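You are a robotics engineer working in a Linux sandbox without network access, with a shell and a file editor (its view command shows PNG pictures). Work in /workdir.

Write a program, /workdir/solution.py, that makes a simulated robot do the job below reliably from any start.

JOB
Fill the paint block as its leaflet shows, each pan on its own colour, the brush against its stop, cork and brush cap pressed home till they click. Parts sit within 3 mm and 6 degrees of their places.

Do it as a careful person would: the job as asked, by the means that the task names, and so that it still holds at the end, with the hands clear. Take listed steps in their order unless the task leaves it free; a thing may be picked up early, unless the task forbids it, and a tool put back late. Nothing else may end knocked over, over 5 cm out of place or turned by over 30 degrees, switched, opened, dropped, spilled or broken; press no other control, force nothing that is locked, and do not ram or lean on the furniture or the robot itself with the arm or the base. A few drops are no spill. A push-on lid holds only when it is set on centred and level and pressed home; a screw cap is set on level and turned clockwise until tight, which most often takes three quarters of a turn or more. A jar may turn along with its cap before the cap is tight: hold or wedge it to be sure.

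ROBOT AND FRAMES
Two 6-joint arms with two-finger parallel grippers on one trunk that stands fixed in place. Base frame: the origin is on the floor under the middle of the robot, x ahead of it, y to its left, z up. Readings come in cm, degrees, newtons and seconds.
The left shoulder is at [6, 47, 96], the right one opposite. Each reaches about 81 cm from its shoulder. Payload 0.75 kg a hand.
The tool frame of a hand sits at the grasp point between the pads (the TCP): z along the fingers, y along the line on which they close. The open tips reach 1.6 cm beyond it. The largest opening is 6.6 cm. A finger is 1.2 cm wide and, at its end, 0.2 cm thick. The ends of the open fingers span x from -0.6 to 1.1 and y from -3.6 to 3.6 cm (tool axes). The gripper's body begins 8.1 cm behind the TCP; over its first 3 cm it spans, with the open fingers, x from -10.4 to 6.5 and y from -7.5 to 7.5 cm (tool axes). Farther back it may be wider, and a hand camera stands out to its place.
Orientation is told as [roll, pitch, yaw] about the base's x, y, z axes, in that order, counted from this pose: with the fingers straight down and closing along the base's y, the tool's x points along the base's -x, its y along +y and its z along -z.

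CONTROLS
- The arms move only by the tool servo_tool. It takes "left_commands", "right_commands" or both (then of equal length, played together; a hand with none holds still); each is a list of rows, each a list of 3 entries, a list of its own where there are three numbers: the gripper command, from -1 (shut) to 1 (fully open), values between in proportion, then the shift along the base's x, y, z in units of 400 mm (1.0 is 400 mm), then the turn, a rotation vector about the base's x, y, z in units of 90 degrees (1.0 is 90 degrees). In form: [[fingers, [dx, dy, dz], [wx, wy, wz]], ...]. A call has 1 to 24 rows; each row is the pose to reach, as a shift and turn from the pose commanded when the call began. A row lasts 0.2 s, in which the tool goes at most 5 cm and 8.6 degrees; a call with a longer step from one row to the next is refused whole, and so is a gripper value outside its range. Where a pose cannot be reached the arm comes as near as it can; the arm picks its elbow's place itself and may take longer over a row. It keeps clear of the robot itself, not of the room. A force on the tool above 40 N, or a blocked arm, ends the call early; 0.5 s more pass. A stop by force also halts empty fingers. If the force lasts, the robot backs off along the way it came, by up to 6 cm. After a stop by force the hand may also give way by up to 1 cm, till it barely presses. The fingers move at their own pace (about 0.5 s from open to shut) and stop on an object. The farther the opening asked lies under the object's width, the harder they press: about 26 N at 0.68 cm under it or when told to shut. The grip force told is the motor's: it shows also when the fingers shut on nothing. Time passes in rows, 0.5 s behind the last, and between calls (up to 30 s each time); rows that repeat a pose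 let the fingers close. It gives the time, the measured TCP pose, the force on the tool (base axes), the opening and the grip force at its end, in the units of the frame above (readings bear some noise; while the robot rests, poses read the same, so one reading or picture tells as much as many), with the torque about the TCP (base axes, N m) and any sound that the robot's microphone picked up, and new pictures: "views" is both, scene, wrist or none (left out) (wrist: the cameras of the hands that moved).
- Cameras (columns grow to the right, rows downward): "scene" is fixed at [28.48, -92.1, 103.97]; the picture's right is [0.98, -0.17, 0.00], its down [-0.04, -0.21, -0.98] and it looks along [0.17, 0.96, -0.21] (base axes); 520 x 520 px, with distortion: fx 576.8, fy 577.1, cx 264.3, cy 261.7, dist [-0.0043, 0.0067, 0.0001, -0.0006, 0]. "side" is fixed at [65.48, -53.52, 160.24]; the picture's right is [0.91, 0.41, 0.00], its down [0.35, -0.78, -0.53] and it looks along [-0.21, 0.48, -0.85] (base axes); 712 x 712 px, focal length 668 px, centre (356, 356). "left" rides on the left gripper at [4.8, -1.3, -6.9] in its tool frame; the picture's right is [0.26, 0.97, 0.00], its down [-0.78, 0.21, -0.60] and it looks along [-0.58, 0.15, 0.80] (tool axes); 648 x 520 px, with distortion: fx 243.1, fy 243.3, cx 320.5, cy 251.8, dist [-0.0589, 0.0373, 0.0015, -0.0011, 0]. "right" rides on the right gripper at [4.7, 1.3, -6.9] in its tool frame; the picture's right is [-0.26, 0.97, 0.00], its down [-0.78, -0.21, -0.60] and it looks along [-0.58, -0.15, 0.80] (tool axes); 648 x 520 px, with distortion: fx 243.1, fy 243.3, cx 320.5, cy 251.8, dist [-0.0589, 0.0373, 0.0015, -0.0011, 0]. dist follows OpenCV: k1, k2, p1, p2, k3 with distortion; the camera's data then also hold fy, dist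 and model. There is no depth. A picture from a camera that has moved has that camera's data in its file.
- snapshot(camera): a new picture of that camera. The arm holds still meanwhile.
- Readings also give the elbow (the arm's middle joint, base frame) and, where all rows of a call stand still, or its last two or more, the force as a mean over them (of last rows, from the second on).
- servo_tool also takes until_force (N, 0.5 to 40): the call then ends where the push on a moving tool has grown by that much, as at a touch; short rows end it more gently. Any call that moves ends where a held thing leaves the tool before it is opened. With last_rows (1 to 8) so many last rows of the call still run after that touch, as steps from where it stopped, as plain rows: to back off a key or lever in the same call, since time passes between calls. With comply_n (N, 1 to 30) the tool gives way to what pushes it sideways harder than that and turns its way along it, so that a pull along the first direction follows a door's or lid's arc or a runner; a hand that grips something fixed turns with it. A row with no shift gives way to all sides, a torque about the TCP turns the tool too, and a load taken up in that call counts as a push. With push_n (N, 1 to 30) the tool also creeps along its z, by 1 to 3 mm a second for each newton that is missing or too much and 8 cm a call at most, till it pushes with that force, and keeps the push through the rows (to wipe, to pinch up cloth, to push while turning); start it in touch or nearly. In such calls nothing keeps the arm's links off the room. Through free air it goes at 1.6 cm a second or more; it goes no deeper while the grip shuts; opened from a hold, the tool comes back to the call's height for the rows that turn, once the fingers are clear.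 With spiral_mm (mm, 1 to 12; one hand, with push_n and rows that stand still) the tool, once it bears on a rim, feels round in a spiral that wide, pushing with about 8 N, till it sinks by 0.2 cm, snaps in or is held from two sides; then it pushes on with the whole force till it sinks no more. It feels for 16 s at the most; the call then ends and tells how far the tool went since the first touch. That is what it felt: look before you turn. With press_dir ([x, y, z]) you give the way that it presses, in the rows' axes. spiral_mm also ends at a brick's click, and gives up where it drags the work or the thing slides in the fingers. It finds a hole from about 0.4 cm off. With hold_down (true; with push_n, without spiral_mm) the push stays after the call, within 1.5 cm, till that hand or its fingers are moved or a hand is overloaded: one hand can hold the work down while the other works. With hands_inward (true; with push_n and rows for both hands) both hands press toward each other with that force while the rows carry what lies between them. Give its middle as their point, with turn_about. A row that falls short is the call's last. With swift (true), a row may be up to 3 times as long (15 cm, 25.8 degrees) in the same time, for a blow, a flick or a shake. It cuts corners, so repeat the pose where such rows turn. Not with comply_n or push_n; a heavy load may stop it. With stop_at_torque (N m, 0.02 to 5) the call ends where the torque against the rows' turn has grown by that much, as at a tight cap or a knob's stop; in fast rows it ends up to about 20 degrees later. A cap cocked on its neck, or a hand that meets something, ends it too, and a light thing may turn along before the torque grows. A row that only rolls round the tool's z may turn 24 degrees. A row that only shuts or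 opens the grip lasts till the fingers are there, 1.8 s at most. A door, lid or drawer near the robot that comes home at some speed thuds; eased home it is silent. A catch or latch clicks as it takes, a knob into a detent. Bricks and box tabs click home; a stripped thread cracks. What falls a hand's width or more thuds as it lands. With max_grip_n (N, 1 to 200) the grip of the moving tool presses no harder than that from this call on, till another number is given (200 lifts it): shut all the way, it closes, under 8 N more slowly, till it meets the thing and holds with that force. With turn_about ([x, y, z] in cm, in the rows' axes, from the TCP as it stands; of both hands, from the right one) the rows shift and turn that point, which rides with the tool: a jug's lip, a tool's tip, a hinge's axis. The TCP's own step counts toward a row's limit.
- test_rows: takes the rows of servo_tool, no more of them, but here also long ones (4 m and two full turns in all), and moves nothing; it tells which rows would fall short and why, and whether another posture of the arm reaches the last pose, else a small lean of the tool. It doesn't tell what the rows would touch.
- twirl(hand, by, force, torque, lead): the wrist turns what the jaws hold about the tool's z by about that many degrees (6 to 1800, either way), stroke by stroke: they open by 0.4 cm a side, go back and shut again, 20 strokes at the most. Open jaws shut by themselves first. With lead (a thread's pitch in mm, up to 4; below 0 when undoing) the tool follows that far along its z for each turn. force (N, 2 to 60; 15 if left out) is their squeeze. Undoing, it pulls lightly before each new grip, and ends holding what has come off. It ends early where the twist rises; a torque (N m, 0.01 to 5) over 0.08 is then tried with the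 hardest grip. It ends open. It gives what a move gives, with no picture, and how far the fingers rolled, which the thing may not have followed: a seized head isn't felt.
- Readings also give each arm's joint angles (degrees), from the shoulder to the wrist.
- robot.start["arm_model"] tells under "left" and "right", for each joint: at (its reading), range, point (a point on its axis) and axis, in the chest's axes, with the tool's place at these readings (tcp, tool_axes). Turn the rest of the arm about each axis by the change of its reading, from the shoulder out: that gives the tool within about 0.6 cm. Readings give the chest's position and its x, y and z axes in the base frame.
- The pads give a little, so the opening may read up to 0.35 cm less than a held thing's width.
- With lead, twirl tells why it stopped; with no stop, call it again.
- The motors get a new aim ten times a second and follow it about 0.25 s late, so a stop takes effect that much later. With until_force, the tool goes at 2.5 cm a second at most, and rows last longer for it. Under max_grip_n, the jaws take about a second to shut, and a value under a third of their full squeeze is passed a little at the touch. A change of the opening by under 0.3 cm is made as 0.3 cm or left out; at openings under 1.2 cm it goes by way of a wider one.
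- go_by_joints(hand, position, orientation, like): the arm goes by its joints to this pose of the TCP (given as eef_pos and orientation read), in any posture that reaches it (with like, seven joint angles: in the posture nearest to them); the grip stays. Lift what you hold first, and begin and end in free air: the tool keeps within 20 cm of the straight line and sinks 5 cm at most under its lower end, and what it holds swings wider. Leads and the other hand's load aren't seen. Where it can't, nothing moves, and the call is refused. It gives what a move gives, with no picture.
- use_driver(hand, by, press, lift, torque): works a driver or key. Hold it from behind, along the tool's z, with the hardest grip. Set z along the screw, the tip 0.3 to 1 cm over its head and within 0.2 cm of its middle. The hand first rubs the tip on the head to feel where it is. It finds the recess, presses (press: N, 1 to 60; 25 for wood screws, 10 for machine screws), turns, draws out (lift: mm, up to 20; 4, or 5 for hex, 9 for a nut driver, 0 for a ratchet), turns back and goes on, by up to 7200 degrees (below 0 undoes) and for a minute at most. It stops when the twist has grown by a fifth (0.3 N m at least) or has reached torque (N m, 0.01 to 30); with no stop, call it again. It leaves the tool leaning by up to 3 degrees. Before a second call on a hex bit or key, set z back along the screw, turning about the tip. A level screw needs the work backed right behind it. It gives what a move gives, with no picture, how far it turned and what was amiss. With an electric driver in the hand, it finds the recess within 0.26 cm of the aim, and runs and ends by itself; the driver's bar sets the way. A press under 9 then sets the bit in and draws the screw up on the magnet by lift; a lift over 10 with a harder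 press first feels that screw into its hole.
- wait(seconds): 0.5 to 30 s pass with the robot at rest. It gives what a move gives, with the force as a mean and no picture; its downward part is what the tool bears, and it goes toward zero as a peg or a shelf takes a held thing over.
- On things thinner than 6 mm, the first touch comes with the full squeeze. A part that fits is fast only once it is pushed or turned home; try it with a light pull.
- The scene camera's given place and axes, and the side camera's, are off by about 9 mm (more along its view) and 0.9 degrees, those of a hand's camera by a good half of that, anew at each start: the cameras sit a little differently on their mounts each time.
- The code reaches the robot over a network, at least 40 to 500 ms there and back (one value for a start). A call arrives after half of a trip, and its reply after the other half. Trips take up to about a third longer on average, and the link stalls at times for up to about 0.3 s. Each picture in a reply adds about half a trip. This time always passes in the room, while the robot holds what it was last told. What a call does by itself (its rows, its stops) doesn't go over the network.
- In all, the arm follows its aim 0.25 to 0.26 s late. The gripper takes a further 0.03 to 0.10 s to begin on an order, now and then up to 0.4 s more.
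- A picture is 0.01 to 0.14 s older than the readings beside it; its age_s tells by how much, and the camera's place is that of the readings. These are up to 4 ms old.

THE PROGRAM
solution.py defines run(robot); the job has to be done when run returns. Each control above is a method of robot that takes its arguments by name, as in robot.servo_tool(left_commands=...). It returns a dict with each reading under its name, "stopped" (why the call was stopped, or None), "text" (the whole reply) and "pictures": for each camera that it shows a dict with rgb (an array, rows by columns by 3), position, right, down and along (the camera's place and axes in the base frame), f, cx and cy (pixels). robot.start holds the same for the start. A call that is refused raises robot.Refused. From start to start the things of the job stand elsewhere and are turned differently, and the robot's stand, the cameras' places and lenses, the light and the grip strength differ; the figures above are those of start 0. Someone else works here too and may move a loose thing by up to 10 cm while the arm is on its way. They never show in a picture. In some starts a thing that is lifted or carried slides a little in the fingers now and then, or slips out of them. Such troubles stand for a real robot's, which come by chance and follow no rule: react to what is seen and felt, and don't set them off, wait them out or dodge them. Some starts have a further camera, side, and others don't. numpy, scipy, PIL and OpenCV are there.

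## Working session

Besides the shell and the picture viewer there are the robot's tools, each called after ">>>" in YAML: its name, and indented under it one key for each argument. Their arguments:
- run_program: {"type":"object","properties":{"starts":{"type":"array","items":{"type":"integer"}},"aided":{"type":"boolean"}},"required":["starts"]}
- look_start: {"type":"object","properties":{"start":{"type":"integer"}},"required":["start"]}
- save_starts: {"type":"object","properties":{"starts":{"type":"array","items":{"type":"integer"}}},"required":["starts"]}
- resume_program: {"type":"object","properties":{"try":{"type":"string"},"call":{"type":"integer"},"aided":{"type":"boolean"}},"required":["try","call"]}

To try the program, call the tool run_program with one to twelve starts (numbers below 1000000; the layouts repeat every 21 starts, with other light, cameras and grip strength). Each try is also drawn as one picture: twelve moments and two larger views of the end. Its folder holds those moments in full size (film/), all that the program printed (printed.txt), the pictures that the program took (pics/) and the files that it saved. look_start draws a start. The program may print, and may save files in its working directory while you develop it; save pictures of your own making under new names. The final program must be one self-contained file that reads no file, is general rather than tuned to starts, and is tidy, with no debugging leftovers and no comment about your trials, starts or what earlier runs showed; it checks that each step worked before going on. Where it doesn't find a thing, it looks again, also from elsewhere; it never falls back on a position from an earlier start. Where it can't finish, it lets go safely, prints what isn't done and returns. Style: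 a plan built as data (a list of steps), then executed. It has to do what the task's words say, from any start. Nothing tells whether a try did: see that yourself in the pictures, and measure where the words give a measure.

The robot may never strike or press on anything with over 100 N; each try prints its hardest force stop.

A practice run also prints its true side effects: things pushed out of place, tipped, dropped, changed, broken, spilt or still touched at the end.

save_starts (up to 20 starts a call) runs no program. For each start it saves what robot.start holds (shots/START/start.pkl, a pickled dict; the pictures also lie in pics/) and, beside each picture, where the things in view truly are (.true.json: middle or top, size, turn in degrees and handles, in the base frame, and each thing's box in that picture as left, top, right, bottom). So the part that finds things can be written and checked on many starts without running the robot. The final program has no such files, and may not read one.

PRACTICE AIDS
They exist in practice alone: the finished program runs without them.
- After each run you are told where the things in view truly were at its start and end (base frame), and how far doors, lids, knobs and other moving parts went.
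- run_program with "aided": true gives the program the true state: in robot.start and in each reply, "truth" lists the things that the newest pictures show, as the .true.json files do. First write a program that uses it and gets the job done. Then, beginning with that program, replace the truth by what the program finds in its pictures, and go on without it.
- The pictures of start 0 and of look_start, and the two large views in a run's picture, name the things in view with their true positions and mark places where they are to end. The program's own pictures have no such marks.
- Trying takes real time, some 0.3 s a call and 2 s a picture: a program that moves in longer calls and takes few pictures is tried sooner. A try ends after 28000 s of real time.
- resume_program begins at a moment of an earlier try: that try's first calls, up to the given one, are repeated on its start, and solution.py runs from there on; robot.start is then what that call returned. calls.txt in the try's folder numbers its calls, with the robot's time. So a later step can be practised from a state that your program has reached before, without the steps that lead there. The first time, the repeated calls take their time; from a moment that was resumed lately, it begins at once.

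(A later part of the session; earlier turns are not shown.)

```bash
cd /workdir && wc -l src/*.py && cat src/a_geometry.py src/b_kit.py
```

```text
   95 src/a_geometry.py
   44 src/b_kit.py
  310 src/c_vision.py
  251 src/d_arm.py
   87 src/e_sight.py
  231 src/f_finding.py
   96 src/g_bench.py
  260 src/h_scene.py
  236 src/i_hands.py
  141 src/j_block.py
  254 src/k_job.py
   40 src/l_run.py
 2045 total
import copy

import cv2
import numpy as np
from scipy.linalg import block_diag
from scipy.optimize import linear_sum_assignment
from scipy.spatial.transform import Rotation

inv = np.linalg.inv
norm = np.linalg.norm
AHEAD, LEFT, UP = np.eye(3)


# ---------------------------------------------------------------- geometry (cm, radians)

def unit(v):
    return np.asarray(v, float) / np.maximum(norm(v, axis=-1, keepdims=True), 1e-12)


def turn(vector):
    return cv2.Rodrigues(np.asarray(vector, float))[0]


def turn_vector(rotation):
    return Rotation.from_matrix(rotation[:3, :3]).as_rotvec()


def frame(rotation=np.eye(3), origin=(0, 0, 0)):
    pose = np.eye(4)
    pose[:3, :3] = rotation
    pose[:3, 3] = origin
    return pose


def flat(x, y, z, yaw=0.0):
    return frame(turn(UP * yaw), (x, y, z))


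def shifted(poses, shift):
    return frame(origin=shift) @ poses


def carry(pose, points):
    return np.asarray(points, float) @ pose[:3, :3].T + pose[:3, 3]


def nudged(pose, step):
    """The pose after a shift and a turn about its origin, both in the parent's axes."""
    return frame(turn(step[3:]) @ pose[:3, :3], pose[:3, 3] + step[:3])


def gap(pose, other):
    """The step that nudges `pose` onto `other`."""
    return np.r_[other[:3, 3] - pose[:3, 3], turn_vector(other[:3, :3] @ pose[:3, :3].T)]


def heading(vector):
    return np.arctan2(vector[1], vector[0])


def along(angle):
    return np.array([np.cos(angle), np.sin(angle), 0.0])


def wrap(angle):
    return (angle + np.pi) % (2 * np.pi) - np.pi


def angle_between(a, b):
    return np.arccos(np.clip(unit(a) @ unit(b), -1, 1))


def swing(a, b):
    """The smallest rotation that takes direction a to direction b."""
    return turn(unit(np.cross(a, b)) * angle_between(a, b))


def ring(count):
    angles = np.arange(count) * 2 * np.pi / count
    return np.c_[np.cos(angles), np.sin(angles), np.zeros(count)]


def box_corners(low, high):
    return np.array([[x, y, z] for x in (low[0], high[0]) for y in (low[1], high[1])
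                     for z in (low[2], high[2])], float)


def upright(matrix):
    """The rotation nearest to a matrix."""
    u, _, v = np.linalg.svd(matrix)
    return u @ v


def tilt(pose):
    return angle_between(pose[:3, 2], UP)
# ---------------------------------------------------------------- the kit, as its leaflet shows it

TABLE = 74.0
BLOCK_HALF = np.array([10.0, 8.2])
BLOCK_HEIGHT = 1.6
WELL_DEPTH = 0.7

# Colours as they look where the table's cloth looks like CLOTH.
CLOTH = np.array([160.0, 183.0, 200.0])
WOOD = np.array([250.0, 205.0, 140.0])
WHITE = np.array([280.0, 277.0, 270.0])
PAINT = {"red": (232, 83, 77), "orange": (280, 175, 105), "yellow": (280, 250, 105),
         "blue": (103, 135, 215), "purple": (146, 98, 185), "pink": (280, 197, 216),
         "black": (90, 87, 86), "brown": (159, 115, 88), "green": (114, 177, 103)}
COLOURS = dict(PAINT, cloth=CLOTH, dish=(240, 236, 226), pot=(65, 125, 116), cork=(238, 187, 112),
               brush=(146, 146, 90), ferrule=(225, 222, 220), bristles=(180, 110, 72), cap=(245, 210, 105))
DARKEST = {"cloth": 0.5, "dish": 0.6, "pot": 0.25, "brush": 0.6, "ferrule": 0.55, "bristles": 0.55, "cap": 0.4}
LENIENCE = {"ferrule": 0.5, "bristles": 0.7, "cap": 0.6}

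# Round parts stand on a foot (radius, height); rods lie on their side (radius, length).
CAPPED = "capped brush"
SIZES = {**{name: (1.4, 1.6) for name in PAINT}, "dish": (2.4, 1.8), "pot": (2.0, 4.2), "cork": (2.0, 2.2),
         "brush": (0.65, 12.6), "cap": (0.65, 4.2), CAPPED: (0.65, 13.8)}
PARTS = [name for name in SIZES if name != CAPPED]
BRUSHES, RODS = ("brush", CAPPED), ("brush", CAPPED, "cap")

# The height of a rod's axis over the table, and its doubt: the brush may lie on its rest or beside it.
LYING = {"brush": (1.1, 0.4), CAPPED: (0.65, 0.04), "cap": (0.65, 0.04)}

BRUSH_TIP, CAP_MOUTH = 6.3 * AHEAD, -2.1 * AHEAD

# Wells in the block's frame, whose origin is the middle of its top: x, y, radius.
WELLS = {name: (1.6 - 4.4 * (i % 3), 5.6 - 4.4 * (i // 3), 1.45) for i, name in enumerate(PAINT)}
WELLS.update(dish=(6.6, -1.6, 2.45), pot=(6.6, 5.0, 2.05))

# The brush's bed along the block's edge: its stop and its two pairs of pegs.
BED = -6.7
FITTINGS = [box_corners((-7.2, BED - 0.8, 0), (-6.6, BED + 0.8, 1.0))] + [
    box_corners((x - 0.3, BED - 1.1, 0), (x + 0.3, BED + 1.1, 0.62)) for x in (-4.8, 4.8)]

# Where each part belongs. The brush's x points to its tip, the cap's to its closed end.
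HOMES = {name: flat(x, y, -WELL_DEPTH) for name, (x, y, _) in WELLS.items()}
HOMES.update({"cork": shifted(HOMES["pot"], UP * 3.24), "cap": flat(4.5, BED, 0.65),
              **{name: flat(-0.3, BED, 0.65) for name in BRUSHES}})
```

```bash
cd /workdir && cat src/c_vision.py
```

```text
# ---------------------------------------------------------------- pictures and edge fitting

class View:
    """A picture with its lens, its camera's pose and a mask of what is hidden in it."""

    def __init__(self, data):
        self.rgb = np.asarray(data["rgb"], np.float32)
        self.smooth = cv2.GaussianBlur(self.rgb, (0, 0), 0.7)
        self.focal = np.array([data["f"], data.get("fy", data["f"])])
        self.centre = np.array([data["cx"], data["cy"]])
        self.dist = np.array(data.get("dist", np.zeros(5)), float)
        self.pose = frame(upright(np.array([data["right"], data["down"], data["along"]]).T), data["position"])
        self.hidden = np.zeros(self.rgb.shape[:2], np.uint8)

    def tints(self):
        """The same view with light and shade taken out."""
        view = copy.copy(self)
        view.rgb, view.smooth = [1500 * (image + 5) / (image + 5).sum(-1, keepdims=True)
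                                 for image in (self.rgb, self.smooth)]
        return view

    def project(self, points):
        """Pixels of points given in the camera's frame."""
        xy = np.clip(points[..., :2] / np.maximum(points[..., 2:], 0.3), -2.5, 2.5)
        x, y = xy[..., 0], xy[..., 1]
        k1, k2, p1, p2, k3 = self.dist
        r2 = x * x + y * y
        radial = 1 + r2 * (k1 + r2 * (k2 + r2 * k3))
        bent = np.stack([x * radial + 2 * p1 * x * y + p2 * (r2 + 2 * x * x),
                         y * radial + 2 * p2 * x * y + p1 * (r2 + 2 * y * y)], -1)
        return bent * self.focal + self.centre

    def pixels(self, world_points):
        return self.project(carry(inv(self.pose), world_points))

    def clear(self, pixels, mask=None):
        """Which pixels lie inside the picture and are not hidden."""
        height, width = self.hidden.shape
        u, v = np.rint(pixels[..., 0]).astype(int), np.rint(pixels[..., 1]).astype(int)
        inside = (u > 2) & (u < width - 3) & (v > 2) & (v < height - 3)
        hidden = self.hidden if mask is None else self.hidden | mask
        return inside & (hidden[np.clip(v, 0, height - 1), np.clip(u, 0, width - 1)] == 0)

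    def cover(self, hulls, margin=3):
        """A mask of the convex bodies whose corners are given in the camera's frame."""
        mask = np.zeros_like(self.hidden)
        for points in hulls:
            if (points[:, 2] > 0.5).any():
                outline = cv2.convexHull(np.rint(self.project(points)).astype(np.int32))
                cv2.fillConvexPoly(mask, outline, 1)
        return cv2.dilate(mask, np.ones((2 * margin + 1,) * 2, np.uint8))

    def from_above(self, low, high, height, step):
        """The plane at `height` as a map (rows along x, columns along y), and where it was seen."""
        x, y = np.meshgrid(np.arange(low[0], high[0], step), np.arange(low[1], high[1], step), indexing="ij")
        pixels = self.pixels(np.stack([x, y, np.full(x.shape, height)], -1))
        return sample(self.smooth, pixels), self.clear(pixels)


def sample(image, pixels):
    grid = pixels.astype(np.float32).reshape(len(pixels), -1, 2)
    values = cv2.remap(image, grid, None, cv2.INTER_LINEAR, borderMode=cv2.BORDER_REPLICATE)
    return values.reshape(pixels.shape[:-1] + image.shape[2:])


# An edge table has one row for each point on a body's outline: the point, the outline's direction,
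# a direction across it, and the way the colour changes going across (zeros where any change will do).

def edges(points, tangents, across, change):
    return np.hstack([np.broadcast_to(part, np.shape(points))
                      for part in (points, tangents, across, unit(change))])


def circle_edges(centre, radius, change, count=32, across=None):
    out = ring(count)
    return edges(centre + radius * out, np.cross(UP, out), out if across is None else across, change)


def line_edges(start, end, across, change, count):
    share = (np.arange(count)[:, None] + 0.5) / count
    start, end = np.asarray(start, float), np.asarray(end, float)
    return edges(start + (end - start) * share, unit(end - start), across, change)


def drawn(view, pose, table):
    """Where an edge table falls in the picture: pixels and normals."""
    points = carry(pose, table[:, :3])
    pixels = view.project(points)
    tangents = unit(view.project(points + 0.01 * table[:, 3:6] @ pose[:3, :3].T) - pixels)
    across = view.project(points + 0.01 * table[:, 6:9] @ pose[:3, :3].T) - pixels
    normals = np.c_[-tangents[:, 1], tangents[:, 0]]
    return pixels, normals * np.where((normals * across).sum(1) < 0, -1, 1)[:, None]


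def strength(slopes, change):
    """How well colour slopes (..., point, rgb) agree with the expected changes."""
    return np.where(change.any(1), (slopes * change).sum(-1), norm(slopes, axis=-1))


def find_edges(view, pixels, normals, change, reach):
    """The offset along each normal of the best edge within reach, and whether there is one."""
    offsets = np.arange(-reach - 1, reach + 1.01, 0.5)
    profile = sample(view.smooth, pixels + normals * offsets[:, None, None])
    slope = strength(profile[2:] - profile[:-2], change)
    middle = offsets[2:-2, None]
    peaks = (slope[1:-1] >= slope[:-2]) & (slope[1:-1] > slope[2:]) & (slope[1:-1] > 6)
    merit = peaks * np.minimum(slope[1:-1], 40) * np.exp(-(middle / reach) ** 2)
    best, each = merit.argmax(0), np.arange(len(pixels))
    before, peak, after = slope[best, each], slope[best + 1, each], slope[best + 2, each]
    between = 0.25 * (before - after) / np.minimum(before - 2 * peak + after, -1e-6)
    return middle[best, 0] + np.clip(between, -0.5, 0.5), peaks[best, each]


def best_of(view, poses, table, mask=None, blur=1.5):
    """The pose (camera's frame) among `poses` at which the picture shows the edges best."""
    image = cv2.GaussianBlur(view.rgb, (0, 0), blur)
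    normals = drawn(view, poses[len(poses) // 2], table)[1]
    pixels = view.project(table[:, :3] @ poses[:, :3, :3].transpose(0, 2, 1) + poses[:, None, :3, 3])
    slopes = sample(image, pixels + blur * normals) - sample(image, pixels - blur * normals)
    merit = np.clip(strength(slopes, table[:, 9:]), -15, 45) - 5
    return poses[(merit * view.clear(pixels, mask)).sum(1).argmax()]


class Fit:
    """A body's pose in a camera's frame, fitted to the edges of a picture.

    `outline` gives the edge table for an eye at a point of the body's frame. `spread` has a column
    for each way in which the body may lie off `expected`, as long as its usual amount.
    """

    def __init__(self, view, outline, expected, spread, reaches, start=None, mask=None):
        self.pose = expected if start is None else start
        self.covariance = spread @ spread.T
        self.sought, self.shown = 0, 0.0                # the outline's points in view, as a number and a share
        self.share = self.loose_share = 0.0             # the share of those with an edge right on them, or near
        amounts = np.linalg.lstsq(spread, gap(expected, self.pose), rcond=None)[0]
        for reach in reaches:
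            table = outline(inv(self.pose)[:3, 3])
            pixels, normals = drawn(view, self.pose, table)
            shown = view.clear(pixels, mask)
            if shown.sum() < 10:
                self.share = self.loose_share = 0.0
                return
            self.sought, self.shown = shown.sum(), shown.mean()
            table, pixels, normals = table[shown], pixels[shown], normals[shown]
            offsets, found = find_edges(view, pixels, normals, table[:, 9:], reach)
            marks = pixels + normals * offsets[:, None]

            def misses(a):
                pose = nudged(expected, spread @ a)
                return ((view.project(carry(pose, table[:, :3])) - marks) * normals).sum(1)

            for _ in range(3):
                miss = misses(amounts)
                slopes = np.array([(misses(amounts + 0.01 * e) - miss) / 0.01 for e in np.eye(len(amounts))])
                noise = 0.2 * reach
                weights = found / (noise ** 2 + miss ** 2) / 2
                normal = (slopes * weights) @ slopes.T + np.eye(len(amounts))
                amounts = amounts - np.linalg.solve(normal, (slopes * weights) @ miss + amounts)
            self.pose = nudged(expected, spread @ amounts)
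            self.share, self.loose_share = [np.mean(found & (abs(misses(amounts)) < most)) for most in (0.8, 1.6)]
            self.covariance = spread @ inv(normal) @ spread.T


def spread_of(axes, shifts, turns):
    """Freedom to shift along and turn about the columns of `axes` (cm and degrees)."""
    spread = np.zeros((6, 6))
    spread[:3, :3] = axes * shifts
    spread[3:, 3:] = axes * np.radians(turns)
    return spread


def swept(pose, axes, reaches, steps):
    """The pose shifted over a grid along the columns of `axes`."""
    lines = [np.arange(-np.ceil(r / s), np.ceil(r / s) + 1) * s for r, s in zip(reaches, steps)]
    shifts = np.stack(np.meshgrid(*lines), -1).reshape(-1, len(lines)) @ axes.T
    poses = np.tile(pose, (len(shifts), 1, 1))
    poses[:, :3, 3] += shifts
    return poses


# ---------------------------------------------------------------- outlines

BRIGHTER = np.ones(3)
GREENER = np.array([0.0, 1.0, 0.0])
ANY = np.zeros(3)


def finger_corners(opening):
    """For each finger: a point up its back, the two corners of its tip, a point up its far edge."""
    corners = np.array([[1.26, 1.12, -0.84], [0.76, 0.06, 1.66], [-0.24, 0.01, 1.56], [-1.62, 0.38, -2.44]])
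    return [(corners + (0, opening / 2, 0)) * (1, side, 1) for side in (-1, 1)]


def finger_outline(opening):
    table = []
    for side, (back, near, far, edge) in zip((-1, 1), finger_corners(opening)):
        table += [line_edges(back, near + 0.08 * (back - near), (1, 0, 1), BRIGHTER, 20),
                  line_edges(near + 0.15 * (far - near), far + 0.15 * (near - far), (0, -side, 1), BRIGHTER, 10),
                  line_edges(far + 0.05 * (edge - far), edge, (-1, -side, 0), BRIGHTER, 20)]
    return np.vstack(table)


def block_outline(eye, filled=()):
    """The block's top, with its empty wells and the low parts that sit in the others."""
    corners = np.array([[-1, -1, 0], [1, -1, 0], [1, 1, 0], [-1, 1, 0]]) * np.r_[BLOCK_HALF, 0]
    table = [line_edges(a, b, np.cross(b - a, UP), (-1, -0.3, 0.2), 40)
             for a, b in zip(corners, np.roll(corners, -1, 0))]
    for name, (x, y, radius) in WELLS.items():
        centre, foot = np.array([x, y, 0]), HOMES[name][:3, 3]
        if name in filled:
            if name != "pot":
                table.append(round_outline(name, eye - foot)[:40 if name in PAINT else 48:2] + np.r_[foot, [0] * 9])
            continue
        rim = circle_edges(centre, radius - 0.015, BRIGHTER, int(20 * radius))
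        table.append(rim[((eye - rim[:, :3]) * rim[:, 6:9]).sum(1) < 0])
        if name in PAINT:
            spot = circle_edges(centre - 0.68 * UP, 0.97, 0.9 * WOOD - PAINT[name], 16)
            exits = spot[:, :3] + (eye - spot[:, :3]) * 0.68 / (eye[2] + 0.68)
            table.append(spot[norm(exits - centre, axis=1) < radius - 0.2])
    return np.vstack(table)


def facing(table, eye, least):
    """The rows of a ring of edges where the wall faces the eye (or, for `least` below 0, away from it)."""
    lean = (unit(table[:, :3] * (1, 1, 0)) * unit(eye - table[:, :3])).sum(1)
    return table[lean > least] if least > 0 else table[lean < -least]


def round_outline(name, eye, sunk=False):
    """The edges of a round part, in a frame at the middle of its foot."""
    if name in PAINT:
        paint = WHITE - PAINT[name]
        table = [circle_edges(1.6 * UP, 1.265, paint, 40),
                 facing(circle_edges(1.6 * UP, 1.405, (-0.5, -0.5, -0.6), 32), eye, -0.05),
                 facing(circle_edges(1.42 * UP, 1.4, paint, 32, UP), eye, 0.25)]
        if not sunk:
            table.append(facing(circle_edges(0.75 * UP, 1.4, -paint, 48, UP), eye, 0.25))
    elif name == "dish":
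        table = [circle_edges(1.8 * UP, 2.09, BRIGHTER, 48), circle_edges(1.8 * UP, 2.4, -BRIGHTER, 48)]
    elif name == "pot":
        table = [circle_edges(4.2 * UP, 1.7, BRIGHTER, 64),
                 facing(circle_edges(4.2 * UP, 2.0, ANY, 24), eye, -0.05)]
    else:
        table = [facing(circle_edges(2.2 * UP, 1.99, ANY, 64), eye, -0.02),
                 facing(circle_edges(2.2 * UP, 1.99, -BRIGHTER, 32), eye, 0.2),
                 facing(circle_edges(1.1 * UP, 1.99, ANY, 48, UP), eye, 0.2)]
    return np.vstack(table)


def flank_edges(profile, eye, change, density=3):
    """The two sides of a body turned about x from a profile of (x, radius) points."""
    towards, table = unit(eye * (0, 1, 1)), []
    for (x0, r0), (x1, r1) in zip(profile[:-1], profile[1:]):
        slope = (r1 - r0) / (x1 - x0)
        cosine = (r0 + slope * (eye[0] - x0)) / norm(eye[1:])
        for side in (-1, 1) if abs(cosine) < 1 else ():
            out = cosine * towards + side * np.sqrt(1 - cosine ** 2) * np.cross(AHEAD, towards)
            table.append(line_edges(x0 * AHEAD + r0 * out, x1 * AHEAD + r1 * out, out - slope * AHEAD,
                                    change, int(np.ceil(density * np.hypot(x1 - x0, r1 - r0)))))
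    return np.vstack(table + [np.zeros((0, 12))])


def hoop_edges(x, radius, eye, change, count, side=1):
    """The half of a hoop about x that is turned to the eye (side 1) or away from it (side -1)."""
    towards, angles = side * unit(eye * (0, 1, 1)), np.linspace(-1, 1, count)[:, None]
    out = np.cos(angles) * towards + np.sin(angles) * np.cross(AHEAD, towards)
    return edges(x * AHEAD + radius * out, np.cross(AHEAD, out), AHEAD, change)


def dome_edges(x, radius, eye, change, end):
    """The outline of a half ball at x that closes the end (1 or -1) of a rod."""
    sight = unit(eye - x * AHEAD)
    side, angles = unit(np.cross(AHEAD, sight)), np.linspace(-1.2, 1.2, 10)[:, None]
    out = np.cos(angles) * end * np.cross(sight, side) + np.sin(angles) * side
    return edges(x * AHEAD + radius * out, np.cross(sight, out), out, change)


# Rods are fitted to tints. There the handle and the cap are greener, and the bristles less green, than all around.

def bristle_outline(eye, density=10):
    return flank_edges([(4.25, 0.38), (4.9, 0.39), (5.5, 0.3), (6.2, 0.08)], eye, GREENER, density)


def brush_outline(eye, capped):
    """The brush, in a frame at its middle with x toward its tip."""
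    table = [flank_edges([(-5.65, RA), (2.8, RB)], eye, -GREENER), dome_edges(RD, RA, eye, -GREENER, -1)]
    if capped:
        table += [flank_edges([(2.9, RE), (6.6, RE)], eye, -GREENER), hoop_edges(2.7, 0.65, eye, (1, 0, -1), 10)]
    else:
        table += [bristle_outline(eye, 3), hoop_edges(2.8, 0.5 if eye[0] > 2.8 else 0.65, eye, -GREENER, 8),
                  hoop_edges(4.2, 0.39 if eye[0] > 4.2 else 0.48, eye, (1, -0.5, -0.5), 8)]
    return np.vstack(table)


def cap_outline(eye):
    """The cap, in a frame at its middle with x toward its closed end."""
    table = [flank_edges([(-2.05, RC), (1.9, RC)], eye, -GREENER)] * 2
    for end, radius in ((-1, RC), (1, 0.55)):
        table.append(hoop_edges(2.1 * end, radius, eye, -end * GREENER, 10, -1 if end * eye[0] > 2.1 else 1))
    return np.vstack(table)


RA, RB, RC, RD, RE = 0.6, 0.64, 0.59, -5.65, 0.58


def part_outline(name, eye):
    if name in BRUSHES:
        return brush_outline(eye, name == CAPPED)
    return cap_outline(eye) if name == "cap" else round_outline(name, eye)
```

```bash
cd /workdir && cat src/d_arm.py src/e_sight.py
```

```text
# ---------------------------------------------------------------- the arms

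JOINTS = [0, 1, 3, 4, 5, 6]
FINGERS_DOWN = np.diag([-1.0, 1.0, -1.0])

# How far each joint sags for each cm that the upper arm, the forearm and the hand stand out.
SAG = np.radians([[0, 0, 0], [0.88, 0.63, 0.16], [0, 0.43, 0.22], [0, 0, 0], [0, 0, 0.27], [0, 0, 0]]) / 30
PLAY = np.radians([0.1, 0.17, 0.35, 0.14, 0.17, 0.14])  # half of each joint's friction band, with no load
PLAY_PER_SAG = np.array([0, 0.54, 0, 0, 0, 0])
STIFFNESS = 100 * np.array([43, 265, 227, 10.4, 37.1, 10.4])    # of each joint, N cm per radian
SPAN = 60.6                                             # from the shoulder to the wrist, stretched out
WRIST, TIP = np.array([0.0, 0.0, -20.0]), np.array([0.25, 0.0, 1.6])    # in the tool's frame
OPEN = 6.6


class Trouble(Exception):
    """A step did not come out as meant."""


def tool_at(tip, bearing, pitch):
    """The tool with its fingertips at a point, leaning by `pitch` so that they point along `bearing`."""
    rotation = turn(UP * bearing) @ turn(-LEFT * pitch) @ FINGERS_DOWN
    return frame(rotation, tip - rotation @ TIP)


class Chain:
    """An arm's kinematics as its motors read them."""

    def __init__(self, start, side):
        model = start["arm_model"][side]
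        chest = frame(np.array(start["chest axes"]).T, start["chest position"])
        self.home = np.radians(model["at"])[JOINTS]
        self.range = np.radians(model["range"])[JOINTS]
        self.points = carry(chest, model["point"])[JOINTS]
        self.axes = unit(np.array(model["axis"])[JOINTS] @ chest[:3, :3].T)
        self.tool = chest @ frame(upright(np.array(model["tool_axes"]).T), model["tcp"])
        self.shoulder = self.points[1]

    def links(self, joints):
        links = [np.eye(4)]
        for axis, point, angle in zip(self.axes, self.points, joints - self.home):
            rotation = turn(axis * angle)
            links.append(links[-1] @ frame(rotation, point - rotation @ point))
        return np.array(links)

    def pose(self, joints):
        return self.links(joints)[-1] @ self.tool

    def motion(self, joints):
        """The tool's pose, and the step that it makes for each joint's turn."""
        links = self.links(joints)
        tool = links[-1] @ self.tool
        axes = np.einsum("nij,nj->ni", links[:-1, :3, :3], self.axes)
        points = np.einsum("nij,nj->ni", links[:-1, :3, :3], self.points) + links[:-1, :3, 3]
        return tool, np.hstack([np.cross(axes, tool[:3, 3] - points), axes]).T

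    def lead(self, joints, ways=0):
        """How far the aim lies from the joints when they have come to rest from turning these ways (1, -1 or 0)."""
        links = self.links(joints)
        bends = [carry(links[k], self.points[k]) for k in (1, 2, 4)] + [carry(links[-1], self.tool[:3, 3])]
        sag = SAG @ np.diff(bends, axis=0) @ np.cross(links[1][:3, :3] @ self.axes[1], UP)
        return ways * (PLAY + PLAY_PER_SAG * abs(sag)) - sag

    def solve(self, pose, joints):
        """The joint angles near `joints` that give this pose, or None."""
        for _ in range(40):
            tool, jacobian = self.motion(joints)
            step = np.linalg.lstsq(jacobian, gap(tool, pose), rcond=None)[0]
            joints = joints + step * min(1.0, 0.3 / max(abs(step).max(), 1e-9))
            if abs(step).max() < 1e-4:
                return joints
        return None

    def posture(self, pose):
        """The elbow-up joint angles for a pose, or None."""
        bearing = heading(carry(pose, WRIST) - self.shoulder)
        roll = wrap(bearing + np.pi / 2 - heading(pose[:3, 1]))
        mirror = np.sign(self.axes[0, 2])
        joints = self.solve(pose, np.array([mirror * bearing, 0.8, 1.0, 0.0, 1.1, mirror * roll]))
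        return None if joints is None else wrap(joints)

    def allows(self, joints):
        margin = np.radians([5, 0.5, 5, 5, 5, 5])
        return (joints is not None and joints[4] > 0.2
                and ((self.range[:, 0] + margin < joints) & (joints < self.range[:, 1] - margin)).all())


class Arm:
    """One arm. Its poses are true ones: readings corrected by what its camera has shown."""

    def __init__(self, robot, side):
        self.robot, self.side = robot, side
        self.chain = Chain(robot.start, side)
        self.errors = np.zeros(18)                      # of the joints, at the tool, at the shoulder
        self.joints = self.chain.home
        self.aim = self.joints + 0.75 * self.chain.lead(self.joints)
        self.drift = np.zeros(6)                        # of the aim, beyond what weight and friction explain
        self.width = OPEN
        self.reply = robot.start
        self.mount = self.drawn_mount = inv(self.chain.tool) @ View(robot.start["pictures"][side]).pose
        self.cloth = CLOTH                              # as its camera last showed it
        self.part, self.held = None, None               # what it holds, and that part's pose in the tool's frame
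        self.parked = self.clicked = False

    def reading(self, name):
        return self.reply[f"{self.side}_{name}"]

    def footing(self, errors):
        shoulder = frame(origin=self.chain.shoulder)
        return nudged(shoulder, errors[12:]) @ inv(shoulder)

    def pose_at(self, joints, errors=None):
        errors = self.errors if errors is None else errors
        return self.footing(errors) @ self.chain.pose(joints + errors[:6]) @ nudged(np.eye(4), errors[6:12])

    @property
    def pose(self):
        return self.pose_at(self.joints)

    def bearing(self, point):
        return heading(point - self.chain.shoulder)

    def spare(self, poses):
        """How much farther the wrist could go with ease; under the shoulder's height, its joint ends sooner."""
        wrist = inv(nudged(np.eye(4), self.errors[6:12])) @ np.r_[WRIST, 1]
        line = (poses @ wrist)[..., :3] - self.chain.shoulder - self.errors[12:15]
        return SPAN * np.cos(np.maximum(0.23, 0.2 - np.arcsin(unit(line)[..., 2]))) - norm(line, axis=-1)

    def lean_for(self, points):
        """About how many degrees the tool has to lean outward to reach the table at these points."""
        leans, shoulder = np.arange(0, 61, 5), self.chain.shoulder
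        tools = np.array([tool_at((shoulder[0] + 66, shoulder[1], TABLE + 1.5), 0, lean) for lean in np.radians(leans)])
        return np.interp(norm(points[..., :2] - shoulder[:2], axis=-1), 66 + self.spare(tools), leans, right=90)

    def within_reach(self, pose):
        """The pose, drawn toward the shoulder as far as need be."""
        return shifted(pose, along(self.bearing(carry(pose, WRIST))) * min(0.0, self.spare(pose) + 0.5))

    def joints_for(self, pose, near=None):
        """Readings at which the tool truly has this pose, or None."""
        if self.spare(pose) < -1.3:
            return None
        bare = inv(self.footing(self.errors)) @ pose @ inv(nudged(np.eye(4), self.errors[6:12]))
        joints = self.chain.posture(bare) if near is None else self.chain.solve(bare, near + self.errors[:6])
        return joints - self.errors[:6] if self.chain.allows(joints) else None

    def through(self, poses, joints=None):
        """Joint angles that lead through the poses, one after the other."""
        path = [self.joints if joints is None else joints]
        for pose in poses:
            path.append(self.joints_for(pose, path[-1]))
            if path[-1] is None:
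                raise Trouble(f"the {self.side} arm can't reach there")
        return path[1:]

    def line(self, goal, step, joints=None):
        """Joint angles along a straight line to the goal."""
        start = self.pose if joints is None else self.pose_at(joints)
        whole = gap(start, goal)
        count = int(np.ceil(max(norm(whole[:3]) / step, norm(whole[3:]) / (0.04 * step), 1)))
        return self.through([nudged(start, whole * k / count) for k in range(1, count + 1)], joints)

    def aims_for(self, path):
        """Aims that lead each joint by its friction, so that the arm itself keeps to the path."""
        aims, joints, lead = [self.aim], self.joints, self.aim - self.joints
        for goal in path:
            moves = abs(goal - joints) > np.radians(0.05)
            lead = np.where(moves, self.chain.lead(goal, np.sign(goal - joints)) + self.drift, lead)
            joints = np.where(moves, goal, joints)
            last, step = aims[-1], joints + lead - aims[-1]
            way = gap(self.chain.pose(last), self.chain.pose(last + step))
            count = int(np.ceil(max(norm(way[:3]) / 4.6, norm(way[3:]) / 0.135, 1e-3)))
            aims += [last + step * k / count for k in range(1, count + 1)]
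        return aims[1:]

    def commands(self, aims):
        origin = self.chain.pose(self.aim)
        steps = [gap(origin, self.chain.pose(aim)) for aim in aims]
        return {f"{self.side}_commands": [[float(self.width / OPEN * 2 - 1), (step[:3] / 40).tolist(),
                                           (step[3:] / (np.pi / 2)).tolist()] for step in steps]}

    def follow(self, path, rest=1, look=False, free=True):
        """Runs along joint angles, through `free` air or not, and takes a picture at the end if asked to."""
        before, aims = ([self.joints] + path)[max(len(path) - 3, 0)], self.aims_for(path)
        aims += aims[-1:] * rest
        self.parked = False
        while aims:
            batch, aims = aims[:24], aims[24:]
            reply = self.robot.servo_tool(**self.commands(batch), views="wrist" if look and not aims else "none")
            self.note(reply, batch[-1])
            if reply["stopped"]:
                raise Trouble(f"the {self.side} arm stopped: {reply['stopped']}")
        if free:
            meant = path[-1] - before
            surplus = self.aim - self.joints - self.chain.lead(self.joints, np.sign(meant))
            self.drift += np.clip(abs(meant) / np.radians(4), 0.0, 0.12) * (surplus - self.drift)

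    def note(self, reply, aim):
        self.reply = reply
        self.clicked |= any(sound in reply["text"] for sound in ("snap", "click"))
        rotation = Rotation.from_euler("xyz", self.reading("orientation"), degrees=True).as_matrix()
        rough = np.radians(self.reading("joint angles"))[JOINTS]
        fine = self.chain.solve(frame(rotation @ FINGERS_DOWN, self.reading("eef_pos")), rough)
        self.joints = rough if fine is None else fine
        if reply["stopped"] or "out of reach" in reply["text"]:
            force = np.array(self.reading("contact_force")) * (not reply["stopped"])
            aim = self.aim_to_press(-force, self.joints) - 0.25 * self.chain.lead(self.joints)
        self.aim = aim

    def move(self, goal, step, **options):
        self.follow(self.line(goal, step), **options)

    def reach(self, goal, step, tolerance, tries):
        """Moves to a pose, and tries again while the fingertips end too far off."""
        for _ in range(tries):
            self.move(goal, step)
            if norm(carry(self.pose, TIP) - carry(goal, TIP)) < tolerance:
                return

    def descend(self, goal, pause):
        """Comes down on a pose, with a pause at a height over it to set the aim right."""
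        self.reach(shifted(goal, UP * pause), 0.6, 0.4, 2)
        self.reach(goal, 0.35, 0.35, 2)

    def lift(self, height, **options):
        pose = self.pose
        first = self.line(self.within_reach(shifted(pose, UP * min(height, 1.0))), 0.5)
        self.follow(first + self.line(self.within_reach(shifted(pose, UP * height)), 1.5, first[-1]), **options)

    def grip(self, width, **options):
        """Sets the fingers and tells the opening that they come to."""
        self.width = min(width, OPEN)
        self.follow([self.joints], rest=3, free=False, **options)
        return self.reading("grip_width")

    def aim_to_press(self, force, joints):
        """The aim that lies past these joint angles by as much as a force at the fingertips bends the arm."""
        tool, jacobian = self.chain.motion(joints)
        bend = np.r_[force, np.cross(tool[:3, :3] @ TIP, force)] @ jacobian / STIFFNESS
        return joints + self.chain.lead(joints) + self.drift + bend


def press(forces, anchors=()):
    """Lets each arm press with about its force (N, base axes), from its anchor (joint angles) or from where it is."""
    goals = {arm: arm.aim_to_press(force, dict(anchors).get(arm, arm.joints)) for arm, force in forces.items()}
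    commands = {}
    for arm, goal in goals.items():
        commands.update(arm.commands([arm.aim + (goal - arm.aim) * min(1, k / 6) for k in range(1, 9)]))
    reply = next(iter(forces)).robot.servo_tool(**commands, views="none")
    for arm, goal in goals.items():
        arm.note(reply, goal)
# ---------------------------------------------------------------- seeing with the hands' cameras

# How far an arm's errors usually go; the waist makes up for part of the forearm's roll.
ERROR_SPREAD = np.diag(np.r_[np.radians([0.45, 0.4, 0.4, 3.5, 1.6, 1.8]), [0.12] * 3, np.radians([0.3, 0.3, 0.5]),
                             [0.4, 0.4, 0.2], np.radians([0.4, 0.4, 0.1])])
ERROR_SPREAD[0, 3] = -0.3 * ERROR_SPREAD[3, 3]
UNLIKELY = 150                                          # a squared miss, in usual amounts


def find_mount(arm, view):
    """Fits the place of the hand's camera to the fingers' outline."""
    expected, table = inv(arm.drawn_mount), finger_outline(arm.reading("grip_width"))
    start = best_of(view, swept(expected, np.eye(3), [1.5, 1.5, 2.2], [0.12, 0.12, 0.25]), table)
    fit = Fit(view, lambda eye: table, expected, spread_of(np.eye(3), [0.5, 0.5, 0.7], [0.3] * 3),
              [5, 3, 2, 2], start)
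    return inv(fit.pose), fit.share


def settle(view):
    """Sets a hand's picture at its true pose, as far as that is known by now."""
    view.tool = view.arm.pose_at(view.joints)
    view.pose = view.tool @ view.arm.mount


def hand_view(arm):
    """The picture that came with the arm's last reply, set at its true pose, with the fingers masked."""
    view = View(arm.reply["pictures"][arm.side])
    joints = arm.chain.solve(view.pose @ inv(arm.drawn_mount), arm.joints)
    view.arm, view.joints = arm, arm.joints if joints is None else joints
    settle(view)
    for corners in finger_corners(arm.reading("grip_width")):
        back, near, far, edge = view.project(carry(inv(arm.mount), corners))
        polygon = np.array([near + unit(back - near) * 900, near, far, far + unit(edge - far) * 900])
        cv2.fillPoly(view.hidden, [np.rint(polygon).astype(np.int32)], 1)
    view.hidden = cv2.dilate(view.hidden, np.ones((7, 7), np.uint8))
    return view


class Survey:
    """A Kalman filter over both arms' errors and the block's place (x, y, yaw)."""

    def __init__(self, arms, place):
        self.arms, self.place = arms, np.array(place, float)
        self.covariance = block_diag(*[ERROR_SPREAD @ ERROR_SPREAD.T] * len(arms), np.diag([3, 3, 0.2]) ** 2)

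    @property
    def block(self):
        return block_at(self.place)

    def loosen(self, cm):
        """The block may have been shifted by about this much."""
        self.covariance[-3:, -3:] += np.diag([cm, cm, cm / 8]) ** 2

    def update(self, view, fit, shift=0.0):
        """Takes in a fit of the block, unless it is too far from what was expected; tells which."""
        self.loosen(shift)
        arm = view.arm
        first = 18 * self.arms.index(arm)
        used = np.r_[first:first + 18, -3:0]
        prior = np.concatenate([a.errors for a in self.arms] + [self.place])
        noise = fit.covariance + np.diag([0.01] * 3 + [0.001] * 3) ** 2

        def miss(state):
            camera = arm.pose_at(view.joints, state[first:first + 18]) @ arm.mount
            return gap(fit.pose, inv(camera) @ block_at(state[-3:]))

        state = prior
        for _ in range(3):
            now, slopes = miss(state), np.zeros((6, len(state)))
            slopes[:, used] = np.array([(miss(state + 1e-4 * e) - now) / 1e-4 for e in np.eye(len(state))[used]]).T
            surprise = -now - slopes @ (prior - state)
            weight = inv(slopes @ self.covariance @ slopes.T + noise)
            gain = self.covariance @ slopes.T @ weight
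            state = prior + gain @ surprise
        self.chi = surprise @ weight @ surprise
        if surprise @ weight @ surprise > UNLIKELY:
            return False
        self.covariance = self.covariance - gain @ slopes @ self.covariance
        for each, errors in zip(self.arms, state[:-3].reshape(-1, 18)):
            each.errors = errors
        self.place = state[-3:]
        settle(view)
        return True


def block_at(place):
    return flat(place[0], place[1], TABLE + BLOCK_HEIGHT, place[2])
```

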